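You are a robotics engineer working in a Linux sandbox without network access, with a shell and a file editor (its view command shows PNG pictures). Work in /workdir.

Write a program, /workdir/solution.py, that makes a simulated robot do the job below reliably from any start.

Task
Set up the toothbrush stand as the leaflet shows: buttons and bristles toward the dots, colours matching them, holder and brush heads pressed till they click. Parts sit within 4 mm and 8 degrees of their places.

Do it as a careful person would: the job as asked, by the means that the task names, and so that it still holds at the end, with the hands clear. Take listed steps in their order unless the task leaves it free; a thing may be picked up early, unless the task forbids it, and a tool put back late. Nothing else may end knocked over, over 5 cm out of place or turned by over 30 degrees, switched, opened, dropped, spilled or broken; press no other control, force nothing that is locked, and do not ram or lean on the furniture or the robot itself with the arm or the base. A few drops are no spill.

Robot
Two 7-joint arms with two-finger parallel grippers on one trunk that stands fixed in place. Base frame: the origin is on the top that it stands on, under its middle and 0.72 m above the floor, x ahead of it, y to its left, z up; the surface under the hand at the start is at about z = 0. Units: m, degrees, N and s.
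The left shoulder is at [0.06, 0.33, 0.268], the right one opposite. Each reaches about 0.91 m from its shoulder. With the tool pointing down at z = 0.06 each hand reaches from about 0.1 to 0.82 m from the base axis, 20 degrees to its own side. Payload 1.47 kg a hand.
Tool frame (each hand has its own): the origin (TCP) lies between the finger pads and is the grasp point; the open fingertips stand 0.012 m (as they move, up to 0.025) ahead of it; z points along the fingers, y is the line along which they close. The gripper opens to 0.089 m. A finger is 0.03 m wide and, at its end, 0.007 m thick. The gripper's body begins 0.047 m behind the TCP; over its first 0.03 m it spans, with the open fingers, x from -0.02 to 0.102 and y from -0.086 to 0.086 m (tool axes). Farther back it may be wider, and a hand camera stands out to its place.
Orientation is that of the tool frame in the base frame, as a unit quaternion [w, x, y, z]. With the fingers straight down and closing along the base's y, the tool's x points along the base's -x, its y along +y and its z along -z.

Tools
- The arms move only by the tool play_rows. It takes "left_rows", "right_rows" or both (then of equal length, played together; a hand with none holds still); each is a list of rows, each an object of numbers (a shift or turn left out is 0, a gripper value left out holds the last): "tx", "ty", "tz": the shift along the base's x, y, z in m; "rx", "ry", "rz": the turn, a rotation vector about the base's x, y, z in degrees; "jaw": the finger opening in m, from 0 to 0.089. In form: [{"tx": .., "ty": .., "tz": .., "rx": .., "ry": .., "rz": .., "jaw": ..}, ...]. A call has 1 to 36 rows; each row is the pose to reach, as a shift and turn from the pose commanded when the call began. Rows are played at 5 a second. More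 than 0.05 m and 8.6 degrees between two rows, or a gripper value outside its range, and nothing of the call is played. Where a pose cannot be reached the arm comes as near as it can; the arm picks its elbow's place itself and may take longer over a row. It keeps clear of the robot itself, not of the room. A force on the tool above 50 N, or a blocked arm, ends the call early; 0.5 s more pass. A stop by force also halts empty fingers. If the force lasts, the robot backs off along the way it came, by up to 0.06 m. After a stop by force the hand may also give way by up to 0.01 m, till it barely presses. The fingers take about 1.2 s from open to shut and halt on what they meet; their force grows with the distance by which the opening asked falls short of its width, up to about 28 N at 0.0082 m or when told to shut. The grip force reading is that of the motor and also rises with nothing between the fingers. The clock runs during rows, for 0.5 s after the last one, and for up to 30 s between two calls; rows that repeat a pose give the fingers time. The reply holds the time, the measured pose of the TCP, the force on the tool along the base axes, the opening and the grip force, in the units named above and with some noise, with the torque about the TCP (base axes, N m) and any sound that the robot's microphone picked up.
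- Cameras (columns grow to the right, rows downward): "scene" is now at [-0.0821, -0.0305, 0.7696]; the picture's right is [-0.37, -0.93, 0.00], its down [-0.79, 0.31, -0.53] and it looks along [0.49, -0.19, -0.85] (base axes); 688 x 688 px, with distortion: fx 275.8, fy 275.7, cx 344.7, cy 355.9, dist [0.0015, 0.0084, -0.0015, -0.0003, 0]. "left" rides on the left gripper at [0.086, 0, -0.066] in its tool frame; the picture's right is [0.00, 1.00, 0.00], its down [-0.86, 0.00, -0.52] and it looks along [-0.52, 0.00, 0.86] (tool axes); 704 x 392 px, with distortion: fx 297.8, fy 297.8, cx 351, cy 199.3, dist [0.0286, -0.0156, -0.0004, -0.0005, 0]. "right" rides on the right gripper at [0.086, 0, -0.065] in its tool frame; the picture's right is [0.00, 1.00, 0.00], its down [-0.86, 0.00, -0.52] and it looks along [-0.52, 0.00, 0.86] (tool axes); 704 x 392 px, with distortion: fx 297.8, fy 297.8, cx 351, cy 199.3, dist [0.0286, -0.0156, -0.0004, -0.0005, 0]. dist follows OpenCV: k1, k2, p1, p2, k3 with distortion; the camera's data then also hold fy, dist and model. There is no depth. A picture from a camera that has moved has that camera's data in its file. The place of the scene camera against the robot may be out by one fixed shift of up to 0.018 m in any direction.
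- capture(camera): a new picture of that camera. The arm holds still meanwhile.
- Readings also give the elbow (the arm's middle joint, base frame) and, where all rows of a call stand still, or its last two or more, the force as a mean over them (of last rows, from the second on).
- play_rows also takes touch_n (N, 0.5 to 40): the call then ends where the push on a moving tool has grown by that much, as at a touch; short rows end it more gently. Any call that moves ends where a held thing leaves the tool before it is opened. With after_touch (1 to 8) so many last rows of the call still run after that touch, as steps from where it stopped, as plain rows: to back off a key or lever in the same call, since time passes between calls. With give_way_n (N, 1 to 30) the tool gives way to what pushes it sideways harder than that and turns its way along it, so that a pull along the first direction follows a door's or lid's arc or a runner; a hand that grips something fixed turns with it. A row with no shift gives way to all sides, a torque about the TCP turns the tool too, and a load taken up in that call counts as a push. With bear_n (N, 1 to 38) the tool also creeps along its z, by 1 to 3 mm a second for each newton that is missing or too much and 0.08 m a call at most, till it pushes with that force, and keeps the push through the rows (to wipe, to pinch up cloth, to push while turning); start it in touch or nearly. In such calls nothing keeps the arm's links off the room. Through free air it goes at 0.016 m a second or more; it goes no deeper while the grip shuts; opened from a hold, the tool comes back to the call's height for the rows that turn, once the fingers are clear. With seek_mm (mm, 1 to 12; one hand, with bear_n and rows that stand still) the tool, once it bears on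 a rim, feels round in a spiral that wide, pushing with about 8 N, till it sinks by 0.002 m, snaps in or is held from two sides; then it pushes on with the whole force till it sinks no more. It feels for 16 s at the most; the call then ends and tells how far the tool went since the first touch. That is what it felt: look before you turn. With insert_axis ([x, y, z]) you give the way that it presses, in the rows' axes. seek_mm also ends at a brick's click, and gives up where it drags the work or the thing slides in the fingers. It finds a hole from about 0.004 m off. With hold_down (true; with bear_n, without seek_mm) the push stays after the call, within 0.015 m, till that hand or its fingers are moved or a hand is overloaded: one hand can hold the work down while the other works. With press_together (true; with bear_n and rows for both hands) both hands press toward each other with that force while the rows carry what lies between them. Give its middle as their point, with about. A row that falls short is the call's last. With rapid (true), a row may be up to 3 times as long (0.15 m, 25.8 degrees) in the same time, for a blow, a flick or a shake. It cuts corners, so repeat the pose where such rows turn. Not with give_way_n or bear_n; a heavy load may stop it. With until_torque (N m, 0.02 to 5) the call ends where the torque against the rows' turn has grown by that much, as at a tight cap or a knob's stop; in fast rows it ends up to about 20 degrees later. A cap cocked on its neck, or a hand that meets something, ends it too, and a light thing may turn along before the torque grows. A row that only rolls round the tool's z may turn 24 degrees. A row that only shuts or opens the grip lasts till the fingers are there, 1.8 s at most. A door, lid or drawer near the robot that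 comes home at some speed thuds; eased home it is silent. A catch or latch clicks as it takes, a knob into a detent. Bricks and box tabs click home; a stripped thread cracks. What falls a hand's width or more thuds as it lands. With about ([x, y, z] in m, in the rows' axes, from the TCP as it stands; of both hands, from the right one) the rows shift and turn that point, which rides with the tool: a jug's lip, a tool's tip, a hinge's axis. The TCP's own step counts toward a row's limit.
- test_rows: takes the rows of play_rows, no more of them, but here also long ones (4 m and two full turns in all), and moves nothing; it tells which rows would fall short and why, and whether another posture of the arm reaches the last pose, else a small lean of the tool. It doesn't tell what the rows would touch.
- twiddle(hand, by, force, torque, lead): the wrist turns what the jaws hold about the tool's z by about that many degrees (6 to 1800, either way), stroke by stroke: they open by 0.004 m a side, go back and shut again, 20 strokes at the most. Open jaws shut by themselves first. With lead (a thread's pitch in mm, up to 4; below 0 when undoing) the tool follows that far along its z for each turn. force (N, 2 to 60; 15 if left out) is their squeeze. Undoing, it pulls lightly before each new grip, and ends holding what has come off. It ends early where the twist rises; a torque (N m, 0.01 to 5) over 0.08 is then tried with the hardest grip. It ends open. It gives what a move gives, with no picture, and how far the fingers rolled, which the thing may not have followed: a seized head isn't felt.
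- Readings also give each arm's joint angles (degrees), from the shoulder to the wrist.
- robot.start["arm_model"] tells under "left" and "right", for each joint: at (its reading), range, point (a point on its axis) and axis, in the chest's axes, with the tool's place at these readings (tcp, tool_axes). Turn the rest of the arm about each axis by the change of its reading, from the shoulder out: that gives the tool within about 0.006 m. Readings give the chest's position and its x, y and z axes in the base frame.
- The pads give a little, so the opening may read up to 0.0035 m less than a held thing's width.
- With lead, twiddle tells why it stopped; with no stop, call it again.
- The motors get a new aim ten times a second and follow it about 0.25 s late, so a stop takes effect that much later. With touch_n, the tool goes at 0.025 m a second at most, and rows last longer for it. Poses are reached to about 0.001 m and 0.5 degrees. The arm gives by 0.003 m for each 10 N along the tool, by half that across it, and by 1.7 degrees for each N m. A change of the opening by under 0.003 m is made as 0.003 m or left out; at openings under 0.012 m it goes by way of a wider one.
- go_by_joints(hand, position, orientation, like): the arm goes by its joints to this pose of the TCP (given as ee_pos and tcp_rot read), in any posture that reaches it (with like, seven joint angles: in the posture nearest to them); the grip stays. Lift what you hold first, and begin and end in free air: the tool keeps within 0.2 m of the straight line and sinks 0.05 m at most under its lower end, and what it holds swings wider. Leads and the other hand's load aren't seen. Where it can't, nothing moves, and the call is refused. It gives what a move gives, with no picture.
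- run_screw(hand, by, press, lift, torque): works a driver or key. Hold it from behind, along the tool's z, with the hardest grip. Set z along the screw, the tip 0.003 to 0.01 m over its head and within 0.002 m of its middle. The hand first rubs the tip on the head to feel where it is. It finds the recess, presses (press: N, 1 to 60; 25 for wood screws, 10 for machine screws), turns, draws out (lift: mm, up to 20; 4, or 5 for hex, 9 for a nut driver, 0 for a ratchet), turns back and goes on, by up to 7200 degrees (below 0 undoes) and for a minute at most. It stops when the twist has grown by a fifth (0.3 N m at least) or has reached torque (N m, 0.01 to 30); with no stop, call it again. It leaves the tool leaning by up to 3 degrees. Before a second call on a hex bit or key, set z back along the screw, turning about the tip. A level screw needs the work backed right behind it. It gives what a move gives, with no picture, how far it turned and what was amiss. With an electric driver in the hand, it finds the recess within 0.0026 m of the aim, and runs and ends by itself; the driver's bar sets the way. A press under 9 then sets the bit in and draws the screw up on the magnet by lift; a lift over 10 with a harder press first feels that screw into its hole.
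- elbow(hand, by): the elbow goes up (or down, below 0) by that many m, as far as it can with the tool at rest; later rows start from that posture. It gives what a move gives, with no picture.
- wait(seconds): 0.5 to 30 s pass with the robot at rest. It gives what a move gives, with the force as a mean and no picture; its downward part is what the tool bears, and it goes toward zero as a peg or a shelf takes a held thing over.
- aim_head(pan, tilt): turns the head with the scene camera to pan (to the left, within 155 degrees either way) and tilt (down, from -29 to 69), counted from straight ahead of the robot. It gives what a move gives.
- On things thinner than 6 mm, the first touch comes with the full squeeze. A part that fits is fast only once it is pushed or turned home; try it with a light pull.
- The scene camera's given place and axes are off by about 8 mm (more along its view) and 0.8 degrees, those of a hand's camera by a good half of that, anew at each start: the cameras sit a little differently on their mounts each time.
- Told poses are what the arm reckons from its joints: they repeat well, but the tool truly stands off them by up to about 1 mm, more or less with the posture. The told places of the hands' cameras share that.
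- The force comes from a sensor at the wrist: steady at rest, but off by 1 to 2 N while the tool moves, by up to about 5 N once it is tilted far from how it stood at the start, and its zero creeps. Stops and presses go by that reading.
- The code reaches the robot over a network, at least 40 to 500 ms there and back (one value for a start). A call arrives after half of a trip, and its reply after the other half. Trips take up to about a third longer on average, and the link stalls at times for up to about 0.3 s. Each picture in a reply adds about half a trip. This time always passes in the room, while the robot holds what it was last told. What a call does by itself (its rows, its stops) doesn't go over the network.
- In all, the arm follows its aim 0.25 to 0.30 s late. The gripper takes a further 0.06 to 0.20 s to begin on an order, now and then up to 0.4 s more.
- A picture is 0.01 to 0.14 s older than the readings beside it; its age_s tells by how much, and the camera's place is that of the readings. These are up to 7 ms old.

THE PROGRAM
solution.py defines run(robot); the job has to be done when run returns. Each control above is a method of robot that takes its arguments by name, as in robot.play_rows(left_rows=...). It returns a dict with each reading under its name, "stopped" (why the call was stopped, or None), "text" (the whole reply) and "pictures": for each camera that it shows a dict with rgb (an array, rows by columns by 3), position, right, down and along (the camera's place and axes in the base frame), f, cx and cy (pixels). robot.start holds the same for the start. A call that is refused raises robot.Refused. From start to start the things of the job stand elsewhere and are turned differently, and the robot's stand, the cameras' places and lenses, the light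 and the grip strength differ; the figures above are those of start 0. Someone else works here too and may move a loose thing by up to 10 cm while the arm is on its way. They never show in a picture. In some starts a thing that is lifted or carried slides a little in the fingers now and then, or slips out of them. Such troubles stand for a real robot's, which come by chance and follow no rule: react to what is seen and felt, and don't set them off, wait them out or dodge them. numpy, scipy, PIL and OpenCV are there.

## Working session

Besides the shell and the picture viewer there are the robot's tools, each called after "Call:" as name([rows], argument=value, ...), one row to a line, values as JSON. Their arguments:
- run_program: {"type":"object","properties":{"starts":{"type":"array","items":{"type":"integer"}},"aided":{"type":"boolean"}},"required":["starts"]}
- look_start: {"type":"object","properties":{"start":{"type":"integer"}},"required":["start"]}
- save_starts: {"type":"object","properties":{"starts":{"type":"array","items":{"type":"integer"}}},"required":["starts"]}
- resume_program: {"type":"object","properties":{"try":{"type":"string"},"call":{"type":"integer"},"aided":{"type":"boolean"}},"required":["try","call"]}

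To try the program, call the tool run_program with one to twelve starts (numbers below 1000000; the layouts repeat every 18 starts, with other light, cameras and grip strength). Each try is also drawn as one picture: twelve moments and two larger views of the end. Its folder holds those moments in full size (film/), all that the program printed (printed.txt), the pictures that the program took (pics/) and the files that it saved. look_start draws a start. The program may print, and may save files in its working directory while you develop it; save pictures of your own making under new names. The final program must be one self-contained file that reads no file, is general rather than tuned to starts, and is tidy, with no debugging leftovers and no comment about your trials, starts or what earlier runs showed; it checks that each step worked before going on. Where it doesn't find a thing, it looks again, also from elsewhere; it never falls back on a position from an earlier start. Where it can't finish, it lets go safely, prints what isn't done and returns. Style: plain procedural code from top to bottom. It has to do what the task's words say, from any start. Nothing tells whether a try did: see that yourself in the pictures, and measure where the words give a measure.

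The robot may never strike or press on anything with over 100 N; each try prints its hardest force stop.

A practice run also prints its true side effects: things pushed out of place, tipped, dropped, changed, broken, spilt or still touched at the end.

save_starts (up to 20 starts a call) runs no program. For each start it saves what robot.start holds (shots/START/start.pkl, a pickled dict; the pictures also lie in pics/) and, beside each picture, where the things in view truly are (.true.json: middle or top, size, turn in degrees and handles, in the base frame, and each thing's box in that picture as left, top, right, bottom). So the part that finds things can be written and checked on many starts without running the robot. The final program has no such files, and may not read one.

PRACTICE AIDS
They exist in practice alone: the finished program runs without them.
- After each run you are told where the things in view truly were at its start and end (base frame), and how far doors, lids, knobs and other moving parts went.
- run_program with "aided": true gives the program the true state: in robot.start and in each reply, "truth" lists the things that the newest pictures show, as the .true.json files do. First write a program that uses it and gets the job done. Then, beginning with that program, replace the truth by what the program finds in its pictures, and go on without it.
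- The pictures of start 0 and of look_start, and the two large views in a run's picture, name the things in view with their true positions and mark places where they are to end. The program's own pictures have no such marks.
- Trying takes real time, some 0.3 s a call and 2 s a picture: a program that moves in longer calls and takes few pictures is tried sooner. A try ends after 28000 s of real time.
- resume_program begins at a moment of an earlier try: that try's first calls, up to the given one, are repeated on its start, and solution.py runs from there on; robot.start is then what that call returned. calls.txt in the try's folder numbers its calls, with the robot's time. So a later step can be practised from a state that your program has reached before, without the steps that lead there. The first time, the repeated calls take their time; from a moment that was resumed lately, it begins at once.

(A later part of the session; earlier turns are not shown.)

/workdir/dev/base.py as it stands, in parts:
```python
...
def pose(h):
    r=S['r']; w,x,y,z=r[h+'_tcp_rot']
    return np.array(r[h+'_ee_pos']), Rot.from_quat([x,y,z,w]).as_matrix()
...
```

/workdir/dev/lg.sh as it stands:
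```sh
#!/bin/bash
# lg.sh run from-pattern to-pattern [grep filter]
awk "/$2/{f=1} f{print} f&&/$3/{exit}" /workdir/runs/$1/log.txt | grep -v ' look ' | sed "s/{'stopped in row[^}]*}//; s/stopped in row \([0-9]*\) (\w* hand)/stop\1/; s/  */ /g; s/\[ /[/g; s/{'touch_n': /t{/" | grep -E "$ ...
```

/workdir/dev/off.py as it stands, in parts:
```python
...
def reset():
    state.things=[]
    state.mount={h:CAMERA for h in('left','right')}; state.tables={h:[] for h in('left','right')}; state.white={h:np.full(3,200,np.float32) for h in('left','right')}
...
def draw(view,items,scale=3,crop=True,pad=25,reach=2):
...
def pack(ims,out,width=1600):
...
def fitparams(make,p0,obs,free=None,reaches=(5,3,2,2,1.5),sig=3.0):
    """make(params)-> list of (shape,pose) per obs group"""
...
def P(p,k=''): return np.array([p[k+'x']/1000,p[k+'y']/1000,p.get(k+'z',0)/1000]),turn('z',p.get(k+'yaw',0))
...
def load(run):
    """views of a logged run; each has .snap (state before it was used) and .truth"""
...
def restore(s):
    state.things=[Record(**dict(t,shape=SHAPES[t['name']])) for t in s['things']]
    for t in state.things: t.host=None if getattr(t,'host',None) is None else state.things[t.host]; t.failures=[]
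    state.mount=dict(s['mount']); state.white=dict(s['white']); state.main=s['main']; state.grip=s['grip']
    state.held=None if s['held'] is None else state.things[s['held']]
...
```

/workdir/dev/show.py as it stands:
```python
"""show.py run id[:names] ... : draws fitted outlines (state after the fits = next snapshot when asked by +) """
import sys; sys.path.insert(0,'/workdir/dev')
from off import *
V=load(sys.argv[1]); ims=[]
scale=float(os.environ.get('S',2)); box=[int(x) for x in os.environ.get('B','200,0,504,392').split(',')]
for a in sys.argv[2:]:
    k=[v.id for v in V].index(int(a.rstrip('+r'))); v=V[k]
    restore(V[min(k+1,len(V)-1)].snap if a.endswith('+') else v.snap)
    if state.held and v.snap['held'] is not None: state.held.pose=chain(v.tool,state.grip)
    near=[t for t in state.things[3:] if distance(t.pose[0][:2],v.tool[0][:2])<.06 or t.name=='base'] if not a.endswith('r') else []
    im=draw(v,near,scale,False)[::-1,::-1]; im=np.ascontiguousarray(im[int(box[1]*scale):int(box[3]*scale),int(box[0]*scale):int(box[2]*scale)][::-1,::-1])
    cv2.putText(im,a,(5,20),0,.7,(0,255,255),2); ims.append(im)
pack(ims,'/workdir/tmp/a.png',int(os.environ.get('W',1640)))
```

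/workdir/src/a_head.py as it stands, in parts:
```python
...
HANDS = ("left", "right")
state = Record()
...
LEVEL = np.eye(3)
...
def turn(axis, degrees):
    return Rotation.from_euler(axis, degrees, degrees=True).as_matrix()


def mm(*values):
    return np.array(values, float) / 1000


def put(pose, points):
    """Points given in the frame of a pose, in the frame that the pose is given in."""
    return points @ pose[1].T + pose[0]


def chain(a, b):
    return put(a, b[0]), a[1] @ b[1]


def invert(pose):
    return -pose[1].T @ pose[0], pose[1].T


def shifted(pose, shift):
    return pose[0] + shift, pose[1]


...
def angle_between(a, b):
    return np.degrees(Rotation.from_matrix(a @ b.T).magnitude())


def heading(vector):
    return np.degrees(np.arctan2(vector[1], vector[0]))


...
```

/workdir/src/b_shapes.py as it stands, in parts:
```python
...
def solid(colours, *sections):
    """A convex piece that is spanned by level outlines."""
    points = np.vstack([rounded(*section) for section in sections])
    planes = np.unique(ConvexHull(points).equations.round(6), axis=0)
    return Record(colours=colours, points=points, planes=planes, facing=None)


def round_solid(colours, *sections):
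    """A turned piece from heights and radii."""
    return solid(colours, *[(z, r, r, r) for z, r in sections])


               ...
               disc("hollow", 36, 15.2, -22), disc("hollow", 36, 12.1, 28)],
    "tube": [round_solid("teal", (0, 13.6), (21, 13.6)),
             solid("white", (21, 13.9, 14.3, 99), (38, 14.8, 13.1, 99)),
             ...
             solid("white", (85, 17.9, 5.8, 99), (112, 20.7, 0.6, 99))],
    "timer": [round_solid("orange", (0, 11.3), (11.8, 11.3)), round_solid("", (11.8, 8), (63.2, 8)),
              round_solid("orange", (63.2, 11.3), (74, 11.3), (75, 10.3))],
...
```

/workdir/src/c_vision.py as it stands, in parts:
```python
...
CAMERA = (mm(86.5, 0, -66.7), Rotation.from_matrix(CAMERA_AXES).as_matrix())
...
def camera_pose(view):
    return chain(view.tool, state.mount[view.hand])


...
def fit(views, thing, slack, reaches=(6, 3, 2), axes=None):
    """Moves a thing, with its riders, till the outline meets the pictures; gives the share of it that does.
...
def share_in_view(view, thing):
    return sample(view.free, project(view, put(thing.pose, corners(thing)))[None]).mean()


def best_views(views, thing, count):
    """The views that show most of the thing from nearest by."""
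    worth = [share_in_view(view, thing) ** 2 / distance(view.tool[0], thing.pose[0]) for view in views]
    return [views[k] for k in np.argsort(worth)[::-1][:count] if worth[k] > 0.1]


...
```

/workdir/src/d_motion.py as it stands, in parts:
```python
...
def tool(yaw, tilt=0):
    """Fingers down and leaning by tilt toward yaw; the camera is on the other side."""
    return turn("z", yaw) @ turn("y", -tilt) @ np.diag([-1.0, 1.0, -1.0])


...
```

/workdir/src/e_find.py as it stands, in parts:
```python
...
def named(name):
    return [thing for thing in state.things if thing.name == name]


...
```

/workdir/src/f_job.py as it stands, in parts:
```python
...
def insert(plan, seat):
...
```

```bash
cd /workdir && dev/lg.sh 014_start14 "\[19[2-9] .*PLAN" "SET" "fit|goal|lined|LOWER|GRIP|PLAN|stop" 150 | grep -v "s0.[0-5]" | head -42; echo; dev/lg.sh 014_start1 "INSERT tube" "SET" "fit base|goal|lined|LOWER|GRIP|PLAN|stop" 150
```

```text
[192 355s] PLAN handle 18 right yaw180 tilt0 cost0.1 pick[42.2 -10.1 10.7 162.5 0. ] place[27.5 13.8 11.4 126.2 0.2]
[195 360s] fit handle s0.75 d[0.6 -0.6 0.1] r[0. -0. -0.] at [476.4 -403.9 -0.1] y-27.6 t0.0
[195 360s] fit handle s0.76 d[0.6 -0.6 0.1] r[0. -0. -0.] at [476.4 -403.9 -0.1] y-27.6 t0.0
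[195 360s] fit handle s0.75 d[-2.9 1.3 0. ] r[0. -0. -0.] at [476.4 -403.9 -0.1] y-27.6 t0.0
[195 360s] fit handle s0.76 d[4.2 -2.4 0.1] r[0. -0. -0.] at [476.4 -403.9 -0.1] y-27.6 t0.0
[195 360s] fit handle s0.75 d[2.5 3. 0.1] r[0. -0. -0.] at [476.4 -403.9 -0.1] y-27.6 t0.0
[195 360s] fit handle s0.75 d[-1.2 -4.1 0.1] r[0. -0. -0.] at [476.4 -403.9 -0.1] y-27.6 t0.0
[200 369s] fit handle s0.67 d[0.1 0.6 0.1] r[-0. -0. 0.] at [476.3 -403.9 29.5] y-27.6 t0.1
[200 369s] fit handle s0.67 d[0.2 0.6 1.2] r[-0.1 -0. 0.1] at [476.4 -404.1 26.3] y-27.7 t0.1
[200 369s] fit handle s0.73 d[1.4 0.5 2.1] r[-0. 1.1 0.1] at [477.5 -404.5 20.5] y-27.7 t1.0
[200 369s] GRIP d[0.1 0.6 0.1] r[-0. -0. 0.]
[204 376s] fit handle s0.60 d[-0. 0. 0.] r[-0. 0. 0.] at [326.7 -264.5 39.5] y-39.9 t0.1
[204 376s] fit handle s0.65 d[3.3 0.1 2.3] r[-0. 3. 0.] at [329.3 -266.8 35.3] y-40.0 t3.0
[204 376s] fit handle s0.69 d[1.2 0.1 2.7] r[-0. 1.2 0. ] at [327.6 -265.4 29.9] y-40.0 t1.3
[204 376s] GRIP d[-0. 0. 0.] r[-0. 0. 0.]
[204 376s] fit base s0.78 d[-0.9 0.1 -0.2] r[-0.1 0. -0. ] at [365.7 -261.1 -0.4] y-40.0 t0.3
[204 376s] fit base s0.80 d[-0.8 0.1 -0.4] r[-0.2 0.1 -0. ] at [365.8 -261.2 -0.2] y-40.0 t0.3
[204 376s] goal [326.2 -263.8 135. ]
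[206 379s] lined d[-0.1 -0.1 0.4] r[0.2 0.2 -0.1]
[207 380s] r n18 t{5} [326.5 -263.8 129.8] F [-0.6, 0.0, 0.5] jaw 21.9/27.2 stop6: touch; 
[208 382s] r n15 t{5} [327. -263.6 129.8] F [-0.6, -0.3, 0.6] jaw 21.9/27.2 stop4: touch; 
[208 382s] LOWER 5N left 14.8 side [0.8 0.2] 
[210 384s] fit handle s0.63 d[3.9 0.3 2. ] r[-0.1 2.2 0. ] at [328.2 -266.8 35.4] y-40.0 t2.3
[210 384s] fit handle s0.67 d[2.7 0.3 0.2] r[-0.2 1.3 0. ] at [327.2 -265.9 32.3] y-40.0 t1.3
[210 384s] GRIP d[-0. 0. 0.1] r[-0. -0. 0.]
[210 384s] fit base s0.81 d[-0.1 -0.3 0.1] r[-0. -0. -0.] at [365.8 -260.8 -0.5] y-40.0 t0.3
[210 384s] fit base s0.80 d[0. -0.2 -0.1] r[-0.1 0. -0.1] at [365.9 -261. -0.3] y-39.9 t0.3
[210 384s] goal [326.4 -263.5 135. ]
[214 390s] lined d[-0.1 -0. 0.1] r[0.2 0.3 -0. ]
[215 392s] r n19 t{5} [326.4 -263.2 129.9] F [-0.6, 0.2, 0.2] jaw 21.9/27.6 stop7: touch; 
[216 393s] r n15 t{5} [326.5 -263.2 129.9] F [-0.8, 0.0, 0.1] jaw 21.9/26.7 stop3: touch; 
[216 393s] LOWER 5N left 14.9 side [0.1 0.3] 
[218 394s] fit handle s0.62 d[3.7 0.2 2.3] r[-0.1 2.5 0. ] at [328.9 -266.4 35.6] y-40.0 t2.5
[218 394s] fit handle s0.66 d[2.2 0.2 1.4] r[-0. 1.7 0. ] at [327.8 -265.4 31.5] y-39.9 t1.7
[218 394s] GRIP d[0. 0. 0.1] r[-0. -0. 0.]
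[218 394s] fit base s0.83 d[0.4 0.2 -0.2] r[-0.1 0.1 -0. ] at [365.9 -261.2 -0.3] y-40.0 t0.4
[218 394s] fit base s0.83 d[0.4 0.2 -0.3] r[-0.1 0.1 -0. ] at [365.9 -261.2 -0.3] y-40.0 t0.4
[218 394s] goal [327.4 -264.5 135.4]
[222 400s] lined d[-0. -0.2 0.1] r[0.3 0.2 -0. ]
[223 402s] r n19 t{5} [327.6 -264.4 130.1] F [-0.6, 0.1, 0.4] jaw 21.9/26.8 stop6: touch; 
[224 403s] r n15 t{5} [327.8 -264.4 130.1] F [-0.8, 0.0, 0.3] jaw 21.9/27.0 stop3: touch; 
[224 403s] LOWER 5N left 14.7 side [1.4 -0.8] 

[105 204s] GRIP d[-0.1 0. -0. ] r[-0. -0. 0.]
[105 204s] fit base s0.94 d[-0.1 -0.1 -0.3] r[0.1 0.1 0. ] at [366.4 190.5 0.7] y44.2 t0.1
[105 204s] goal [364.6 232. 162.8]
[109 209s] lined d[-0.1 0.3 0.1] r[0.2 0. 0. ]
[110 211s] l n21 t{5} [365. 231.7 158.5] F [-0.2, 0.4, 0.2] jaw 10.8/24.3 stop6: touch; 
[111 212s] l n18 t{5} [365.4 231.5 158.5] F [-0.4, 0.5, 0.3] jaw 10.8/24.6 stop3: touch; 
[111 212s] LOWER 5N left 19.7 side [0.8 -0.5] 
[113 214s] GRIP d[-0.2 -0. -0. ] r[0. -0. -0.]
[113 214s] fit base s0.94 d[0.2 0. -0.1] r[0.1 0. -0. ] at [366.5 190.6 0.8] y44.2 t0.1
[113 214s] goal [364.9 232.1 162.9]
[117 219s] lined d[-0.1 0. 0. ] r[0.2 0. 0. ]
[118 221s] l n21 t{5} [365.1 232.1 158.7] F [-0.2, 0.2, 0.3] jaw 10.8/24.2 stop6: touch; 
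[119 222s] l n18 t{5} [365.6 231.9 158.8] F [-0.1, 0.3, 0.2] jaw 10.8/23.9 stop3: touch; 
[119 222s] LOWER 5N left 19.9 side [0.7 -0.2] 
[121 224s] GRIP d[-0.2 -0.1 -0. ] r[0.1 -0. -0. ]
[121 224s] fit base s0.96 d[0.1 -0.1 0.1] r[0. 0. 0.] at [366.5 190.8 0.7] y44.2 t0.1
[121 224s] goal [366. 233.2 162.9]
[127 233s] lined d[0. 0.3 0.2] r[0.2 -0. 0. ]
[128 234s] l n21 t{5} [366.4 232.9 158.7] F [0.2, 0.3, 0.0] jaw 10.8/24.3 stop5: touch; 
[129 235s] l n18 t{5} [366.5 232.8 158.7] F [-0.3, 0.3, 0.5] jaw 10.8/24.2 stop3: touch; 
[129 235s] LOWER 5N left 19.8 side [1.4 0.5] 
[131 237s] GRIP d[-0.1 -0.1 0. ] r[0. -0. -0.]
[131 237s] fit base s0.96 d[-0. 0. -0.1] r[0. 0. -0.] at [366.5 190.7 0.8] y44.2 t0.1
[131 237s] goal [364.2 231.4 163. ]
[135 243s] lined d[-0.4 0.2 -0.3] r[0.2 -0. 0. ]
[136 248s] LOWER 5N left -1.9 side [-0.2 -1.6] 
```

```bash
cd /workdir && dev/lg.sh 014_start14 "\[196 " "\[203 " " r n" 150; dev/lg.sh 014_start14 "\[152 " "SET" "fit tumb|LOWER|GRIP|jaw 5" 150 | tail -22; S=2.2 B=230,0,474,300 python dev/show.py 014_start14 181 200 204
```

```text
[196 362s] r n3 [476.8 -404.1 177.1] F [-0.1, -0.4, -0.1] jaw 37.2/0.0 
[197 365s] r n16 t{5} [476.6 -403.9 107.1] F [-0.2, 0.0, 0.1] jaw 37.2/0.1 
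[198 367s] r n2 [476.6 -403.9 107.1] F [0.0, 0.2, 0.3] jaw 23.6/23.9 
[199 369s] r n7 [476.5 -403.9 136.7] F [0.0, 0.1, -1.0] jaw 21.9/26.9 
[202 374s] r n19 [326.8 -264.6 166.8] F [-0.4, 0.0, -1.0] jaw 21.9/27.0 [32 -38 -18 159 -13 58 65] 
[203 376s] r n7 t{4} [326.9 -264.3 146.8] F [-0.1, 0.1, -0.8] jaw 21.9/27.0 
[155 292s] fit tumbler s0.84 d[2.8 -3. 0.4] r[0. -0. -2.8] at [607.1 -354.2 -0.3] y0.7 t0.0
[155 292s] fit tumbler s0.84 d[3. 2.6 0.3] r[0. -0. -4.1] at [607.1 -354.2 -0.3] y2.0 t0.0
[155 292s] fit tumbler s0.84 d[-2.9 -2.8 0.3] r[-0. 0. 3.4] at [607.1 -354.2 -0.3] y-5.5 t0.0
[158 299s] r n2 [606.8 -354. 75.1] F [-0.1, 0.2, -0.1] jaw 55.6/27.1 
[159 301s] r n8 [607.1 -354.6 104.6] F [-0.3, 0.3, -0.6] jaw 55.6/27.7 
[160 301s] fit tumbler s0.80 d[-0.1 0.6 0.2] r[0. -0. -0.] at [607.3 -354.9 28.9] y0.8 t0.1
[160 301s] fit tumbler s0.82 d[-0.8 0.3 -1.4] r[0.2 -0.3 -0. ] at [606.9 -354.2 28.6] y0.8 t0.4
[160 301s] fit tumbler s0.18 d[-3.9 0. 0.1] r[0.1 -2.8 -0. ] at [604.8 -351.8 22. ] y0.8 t2.8
[160 301s] GRIP d[-0.1 0.6 0.2] r[0. -0. -0.]
[162 306s] r n23 [325.7 -186.5 135. ] F [-0.5, -0.2, -0.6] jaw 55.3/26.5 [41 -27 -14 158 -8 48 44] 
[163 308s] r n6 t{4} [324.9 -186.5 114.8] F [-0.5, 0.2, -0.5] jaw 55.3/26.6 
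[164 308s] fit tumbler s0.17 d[-0.3 0.3 -0. ] r[0. 0. -0.] at [324.9 -186.8 39.1] y35.1 t0.2
[164 308s] fit tumbler s0.25 d[-2.8 -0. -2.9] r[0.1 -2.6 0. ] at [322.5 -186.1 40. ] y35.1 t2.5
[164 308s] fit tumbler s0.24 d[-4.1 -0. -1.7] r[0.1 -2.7 0. ] at [321.2 -185.8 33.9] y35.1 t2.7
[164 308s] GRIP d[-0.3 0.3 -0. ] r[0. 0. -0.]
[165 310s] r n2 [326.1 -187.3 111. ] F [-0.5, -0.1, -0.3] jaw 55.3/26.7 
[166 311s] r n5 t{4} [325.7 -186.6 102.6] F [-0.6, -0.1, -0.2] jaw 55.3/26.3 
[167 312s] r n3 [326.5 -186.5 111.3] F [-0.5, 0.2, -0.6] jaw 55.3/26.8 
[168 314s] r n5 t{4} [326.1 -186.7 103.2] F [-0.3, -0.1, -0.3] jaw 55.3/26.9 
[169 317s] r n13 t{5} [326.5 -186.5 86.8] F [-0.2, -0.4, -0.4] jaw 55.3/27.0 
[169 317s] LOWER 5N left -4.2 side [0.3 0.1] 
[172 320s] fit tumbler s0.91 d[0.4 -0.6 0.3] r[-0.2 0.1 -0. ] at [326.4 -186.7 15.1] y34.8 t0.3
```

View /workdir/tmp/a.png

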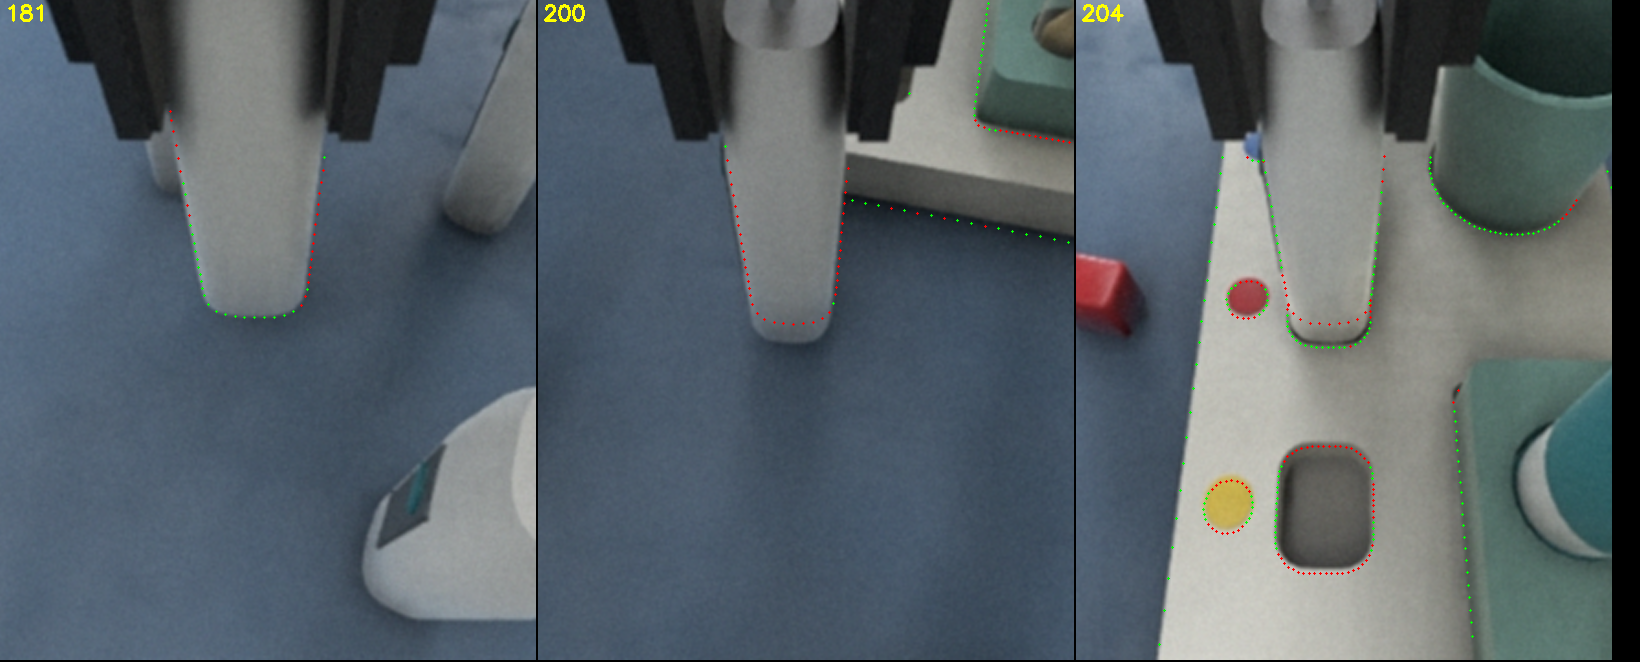

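```bash
cd /workdir && cat > tmp/t7.py <<'E'
import sys,time; sys.path.insert(0,'dev')
from off import *
ims=[]
V=load('014_start14')
for i in (164,200,204,181):
    v=[v for v in V if v.id==i][0]; restore(v.snap); part=state.held; g0=state.grip; res=[]
    for sag in (-6,0,6,12,18,24):
        for x in (-5,0,5):
          for a in (-10,0,10):
            g=chain((mm(x,0,sag),LEVEL),chain((mm(0,0,10),turn('y',a)),chain((mm(0,0,-10),LEVEL),g0)))
            part.pose=chain(v.tool,g); s=fit([v],part,(3,.3,4,.3,5,.3),(8,4,2,2),v.tool[1]); g=chain(invert(v.tool),part.pose)
            c=put(g,put(invert(g0),mm(0,0,10)))-mm(0,0,10)
            res.append((round(s,2),(c*1000).round(1),Rotation.from_matrix(g[1]@g0[1].T).as_rotvec(degrees=True).round(1),part.pose))
    res.sort(key=lambda r:-r[0]); print(i,part.name)
    for r in res[:3]+res[8:9]: print('  ',*r[:3])
    part.pose=res[0][3]; ims.append(draw(v,[part],2,False)[::-1,::-1][0:560,440:968][::-1,::-1].copy())
pack(ims[:3],'tmp/a.png',1640)
E
python tmp/t7.py
```

```text
164 tumbler
   0.93 [-0.3  0.1 -6. ] [ 0.  -0.2  0. ]
   0.93 [-0.3  0.1 -6. ] [ 0.  -0.2  0. ]
   0.85 [-0.2  0.1 -6.1] [-0.  -0.1 -0. ]
   0.5 [ 5.3 -0.  -6.9] [-0.  -6.4  0. ]
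200 handle
   0.9 [ 0.3  0.5 15. ] [-0.1 -0.3  0.1]
   0.89 [ 0.5  0.5 14.9] [-0.1 -0.4  0.1]
   0.89 [ 0.5  0.5 14.9] [-0.1 -0.3  0.1]
   0.72 [-0.3  0.5  8.2] [-0.   1.2  0.1]
204 handle
   0.77 [-0.3  0.1 15.5] [-0.   0.5  0. ]
   0.76 [-0.3  0.1 15.2] [-0.1 -0.4  0. ]
   0.73 [-1.   0.1 16. ] [-0.1 -0.1  0. ]
   0.66 [0.6 0.1 6.9] [-0.1  2.3  0. ]
181 handle
   0.92 [-0.8  0.8  0.9] [ 0.2 -0.   0. ]
   0.92 [-0.9  0.8  0.9] [0.2 0.1 0. ]
   0.92 [-0.9  0.8  0.9] [0.2 0.1 0.1]
   0.74 [-2.1  0.8 -4.4] [0.4 2.3 0. ]
```

View /workdir/tmp/a.png

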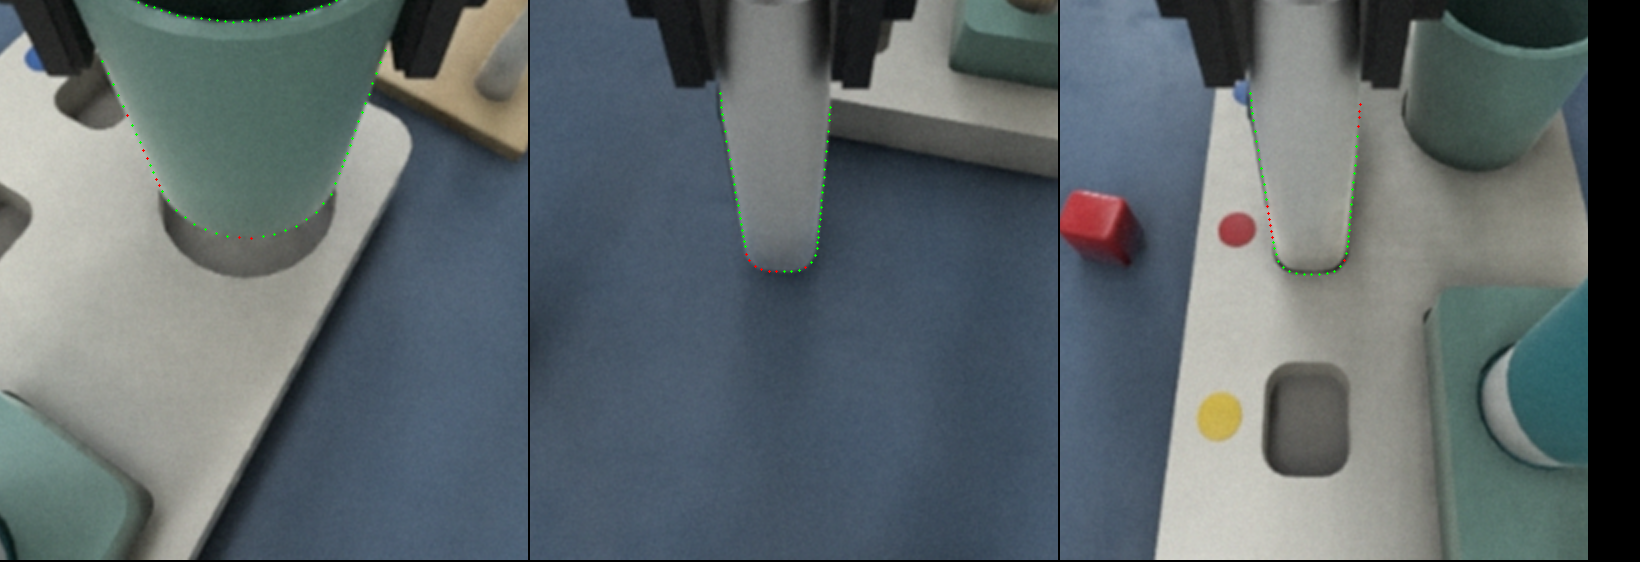

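```bash
cd /workdir && cat > tmp/t8.py <<'E'
import sys,time; sys.path.insert(0,'dev')
from off import *
ims=[]
for run in ('014_start1','014_start9'):
    V=load(run); ids=[k for k,v in enumerate(V) if v.snap['held'] is not None and v.snap['things'][v.snap['held']]['name']=='tube']
    k=ids[0]
    for j in (k-1,k):
        v=V[j]; restore(V[j+1].snap if j<k else v.snap); t=named('tube')[0]
        if j==k: t.pose=chain(v.tool,state.grip)
        ims.append(draw(v,[t],2.2,True,12)[:520,:330])
    restore(V[15].snap); t=named('tube')[0]
    for v in best_views(V[:15],t,3): ims.append(draw(v,[t],3,True,8)[:400,:400])
pack(ims,'tmp/a.png',1640)
E
python tmp/t8.py
```

```text
(no output)
```

View /workdir/tmp/a.png

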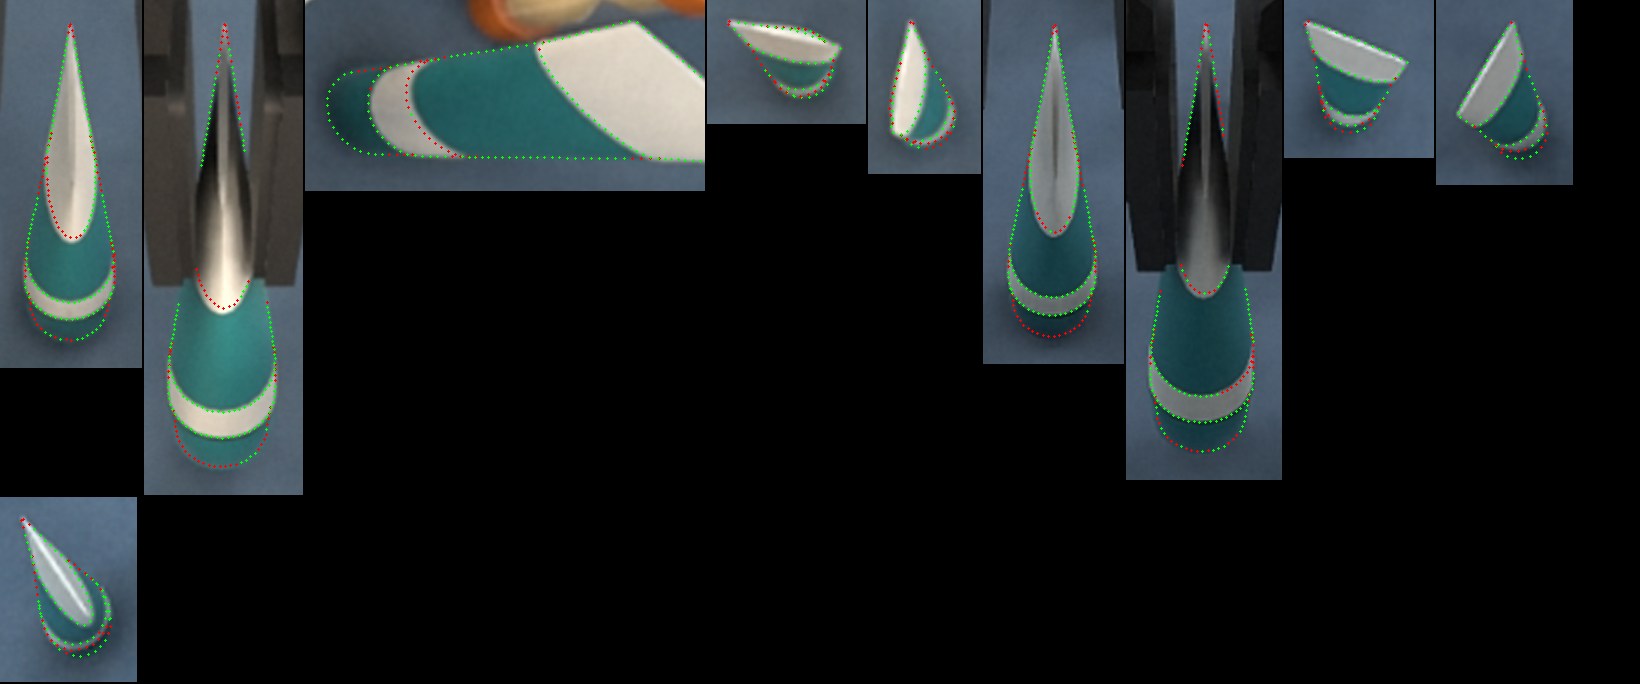

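```bash
cd /workdir && cat > tmp/t9.py <<'E'
import sys,time; sys.path.insert(0,'dev')
from off import *
import off
groups=[];p0={}
for n,run in enumerate(('014_start1','014_start9','014_start13','014_start14')):
    V=load(run); k=[k for k,v in enumerate(V) if v.snap['held'] is not None and v.snap['things'][v.snap['held']]['name']=='tube'][0]
    restore(V[k-1].snap); t=named('tube')[0]
    vs=[v for v in V[:15] if share_in_view(v,t)>.9]+[V[k-1]]*3
    for v in vs:
        if not hasattr(v,'done'):
            v.done=1; v.tool=chain(camera_pose(v),invert(CAMERA)); v.rgb=np.clip(v.rgb*(170/state.white[v.hand]),0,255).astype(np.uint8)
    groups.append(vs); p0.update({f'{n}x':t.pose[0][0]*1000,f'{n}y':t.pose[0][1]*1000,f'{n}yaw':heading(t.pose[1][:,0])})
reset(); state.white={h:np.full(3,170,np.float32) for h in HANDS}
q=dict(r0=13.6,r1=13.6,z1=21,a1=13.9,b1=14.3,z2=38,a2=14.8,b2=13.1,z3=85,a3=17.9,b3=5.8,z4=112,a4=20.7,b4=.6,a25=16.3,b25=9.5)
def shape(p): return [round_solid("teal",(0,p['r0']),(p['z1'],p['r1'])),
  solid("white",(p['z1'],p['a1'],p['b1'],99),(p['z2'],p['a2'],p['b2'],99)),
  solid("teal",(p['z2'],p['a2'],p['b2'],99),(61,p['a25'],p['b25'],99),(p['z3'],p['a3'],p['b3'],99)),
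  solid("white",(p['z3'],p['a3'],p['b3'],99),(p['z4'],p['a4'],p['b4'],99))]
def make(p):
    s=shape(p); return [(s,P(p,str(n))) for n in range(4)]
p=fitparams(make,{**q,**p0},groups,reaches=(3,3,2,2,1.5),sig=1.0)
E
python tmp/t9.py
```

```text
{'r0': 13.85, 'r1': 14.23, 'z1': 21.87, 'a1': 13.28, 'b1': 14.26, 'z2': 39.57, 'a2': 14.31, 'b2': 12.45, 'z3': 84.63, 'a3': 17.96, 'b3': 6.05, 'z4': 112.39, 'a4': 20.58, 'b4': 0.75, 'a25': 15.52, 'b25': 10.14, '0x': 249.73, '0y': -33.2, '0yaw': -132.81, '1x': 200.98, '1y': -32.34, '1yaw': -58.31, '2x': 588.93, '2y': -441.59, '2yaw': -16.26, '3x': 672.54, '3y': -526.08, '3yaw': 138.12} support 0.75 med 0.21
```

```bash
cd /workdir && python - <<'E'
s=open('src/b_shapes.py').read()
a=s.index('    "tube": [round_solid'); b=s.index('    "timer": [')
s=s[:a]+'''    "tube": [round_solid("teal", (0, 13.9), (21.9, 14.2)),
             solid("white", (21.9, 13.3, 14.3, 99), (39.6, 14.3, 12.5, 99)),
             solid("teal", (39.6, 14.3, 12.5, 99), (61, 16, 10.1, 99), (84.6, 18, 6.1, 99)),
             solid("white", (84.6, 18, 6.1, 99), (112.3, 20.6, 0.7, 99))],
'''+s[b:]
open('src/b_shapes.py','w').write(s)
E
cat > tmp/t10.py <<'E'
import sys,time; sys.path.insert(0,'dev')
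from off import *
SLIDES = [mm(x, 0, z) for x in (0, -6, 6, -12, 12) for z in range(-18, 25, 6)]
for run in sys.argv[1:]:
    V=load(run); out=[]; T=0;n=0; g0={}
    for v in V:
        if v.snap['held'] is None: continue
        restore(v.snap); part=state.held
        g=g0.setdefault(v.snap['held'],state.grip); state.grip=g if part.kind=='tube' else state.grip
        at=chain(v.tool,state.grip); part.pose=at
        s0=fit([v],part,(0.3, 0.3, 0.3, 0.1, 0.15, 0.1),(3,2,2),v.tool[1])
        if s0>.85: continue
        t=time.time(); R=[]
        for sl in SLIDES:
            part.pose=shifted(at,v.tool[1]@sl); s=fit([v],part,(3,.3,4,.3,3,.3),(8,4,2,2),v.tool[1]); R.append((s,part.pose))
        T+=time.time()-t;n+=1
        s,p=max(R,key=lambda r:r[0]); d=(put(p,put(invert(at),put(v.tool,mm(0,0,15))))-put(v.tool,mm(0,0,15)))@v.tool[1]*1000
        if s>s0+.06: print(run[4:],v.id,part.name,f"{s0:.2f}->{s:.2f}",d.round(1),round(angle_between(p[1],at[1]),1))
    print('n',n,'t',round(T/n,2))
E
python tmp/t10.py 014_start1 014_start9 > tmp/o1 & python tmp/t10.py 014_start13 014_start14 > tmp/o2; wait; cat tmp/o1 tmp/o2
```

```text
start1 121 tube 0.58->0.69 [1.1 0.1 0.2] 0.6
start1 131 tube 0.58->0.68 [1.4 0.1 0. ] 0.7
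start1 322 head 0.58->0.68 [ 10.2   0.  -11.4] 5.3
start1 369 head 0.60->0.71 [ 6.8 -0.1 -8.9] 1.5
start1 374 head 0.59->0.65 [ 0.3  0.  -3.8] 4.8
start1 394 head 0.52->0.69 [ 13.1   0.  -19.3] 1.0
start1 399 head 0.56->0.71 [ 12.   -0.1 -13.4] 6.4
n 27 t 0.76
start9 322 yellow ring 0.76->0.82 [-0.1  0.   0.1] 1.2
start9 358 head 0.71->0.79 [ 2.3  0.2 -2.4] 1.6
start9 381 head 0.64->0.73 [ 3.4  0.  -2.9] 2.4
start9 385 head 0.67->0.81 [ 3.4 -0.1 -2.8] 2.3
start9 406 head 0.67->0.73 [ 3.2  0.  -2.9] 2.2
start9 431 head 0.57->0.75 [ 3.3  0.5 -3.1] 2.5
start9 435 head 0.61->0.79 [ 3.1  0.2 -2.7] 2.4
n 25 t 0.6
start13 111 tube 0.60->0.72 [-0.1  0.1  0.9] 0.7
start13 183 handle 0.63->0.91 [ 0.9  0.5 -1.3] 0.4
start13 193 handle 0.65->0.75 [-5.6  0.1  5.2] 7.0
start13 201 handle 0.66->0.77 [ 8.3  0.1 -4.7] 1.8
start13 379 head 0.69->0.76 [-1.4 -0.   1.3] 0.9
start13 396 head 0.45->0.58 [ 2.7  0.1 -1.9] 0.4
start13 417 blue cover 0.62->0.73 [ 2.3  0.2 -3.1] 0.2
start13 460 yellow cover 0.56->0.74 [ 1.6  0.2 -1.4] 0.1
start13 479 purple cover 0.81->0.96 [-1.   0.2  1. ] 1.4
n 30 t 0.78
start14 62 holder 0.06->0.56 [ 3.   0.3 30. ] 0.3
start14 128 tube 0.61->0.69 [-0.5  0.5  2.6] 0.4
start14 164 tumbler 0.17->0.94 [-0.5  0.1 -5.9] 0.3
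start14 181 handle 0.58->0.92 [-0.7  0.8  0.8] 0.2
start14 200 handle 0.67->0.90 [ 0.4  0.5 14.9] 0.4
start14 204 handle 0.60->0.77 [-0.3  0.1 15.4] 0.5
start14 210 handle 0.55->0.76 [-0.1  0.1 15.1] 0.2
start14 218 handle 0.58->0.79 [-0.6  0.1 15.4] 0.1
start14 226 handle 0.56->0.79 [-0.6  0.1 15.2] 0.3
start14 242 handle 0.61->0.91 [-0.7  0.7  1. ] 0.5
start14 370 head 0.46->0.58 [10.  -0.1 -9.6] 7.2
start14 374 head 0.64->0.73 [ 1.8  0.3 -1.5] 1.7
start14 393 head 0.49->0.64 [ 2.2  0.3 -1.5] 2.3
start14 397 head 0.43->0.63 [-0.5  0.1  3. ] 1.4
start14 419 head 0.65->0.72 [ 3.1 -0.1 -2.4] 2.6
start14 437 head 0.37->0.50 [ 1.8  0.2 -1.2] 2.3
start14 441 head 0.70->0.77 [ 3.4  0.1 -2.6] 2.9
n 36 t 0.65
```

```bash
cd /workdir && cat > tmp/t11.py <<'E'
import sys,time; sys.path.insert(0,'dev')
from off import *
ims=[]
for run,ids in (('014_start1',(318,322,394)),('014_start9',(358,385)),('014_start14',(370,437))):
    V=load(run)
    for i in ids:
        v=min(V,key=lambda v:abs(v.id-i)); restore(v.snap); t=state.held; t.pose=chain(v.tool,state.grip)
        ims.append(draw(v,[t],3,False)[::-1,::-1][0:660,940:1170][::-1,::-1].copy())
pack(ims,'tmp/a.png',1640)
E
python tmp/t11.py
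```

```text
(no output)
```

View /workdir/tmp/a.png

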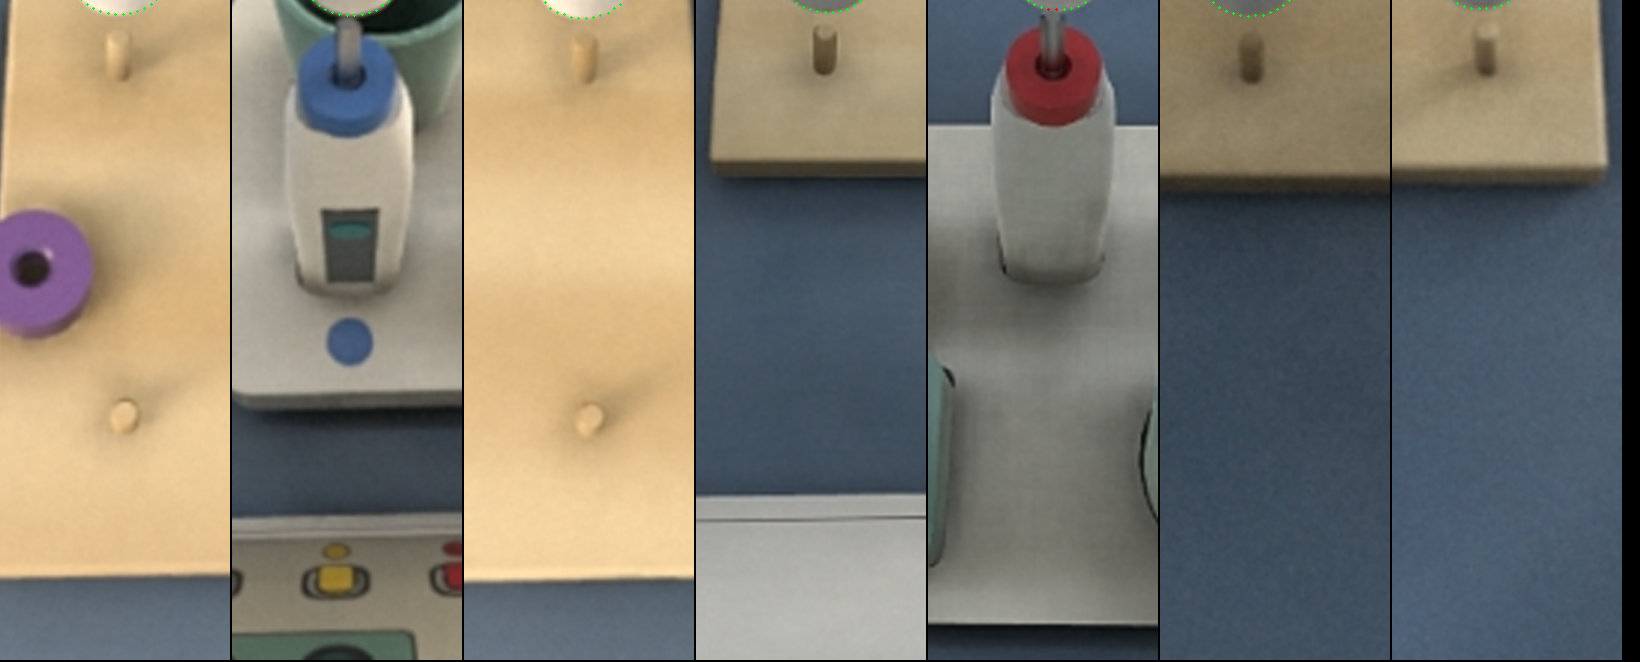

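```bash
cd /workdir && sed -i 's/\[0:660,940:1170\]/[600:1176,940:1170]/' tmp/t11.py && python tmp/t11.py
```

```text
(no output)
```

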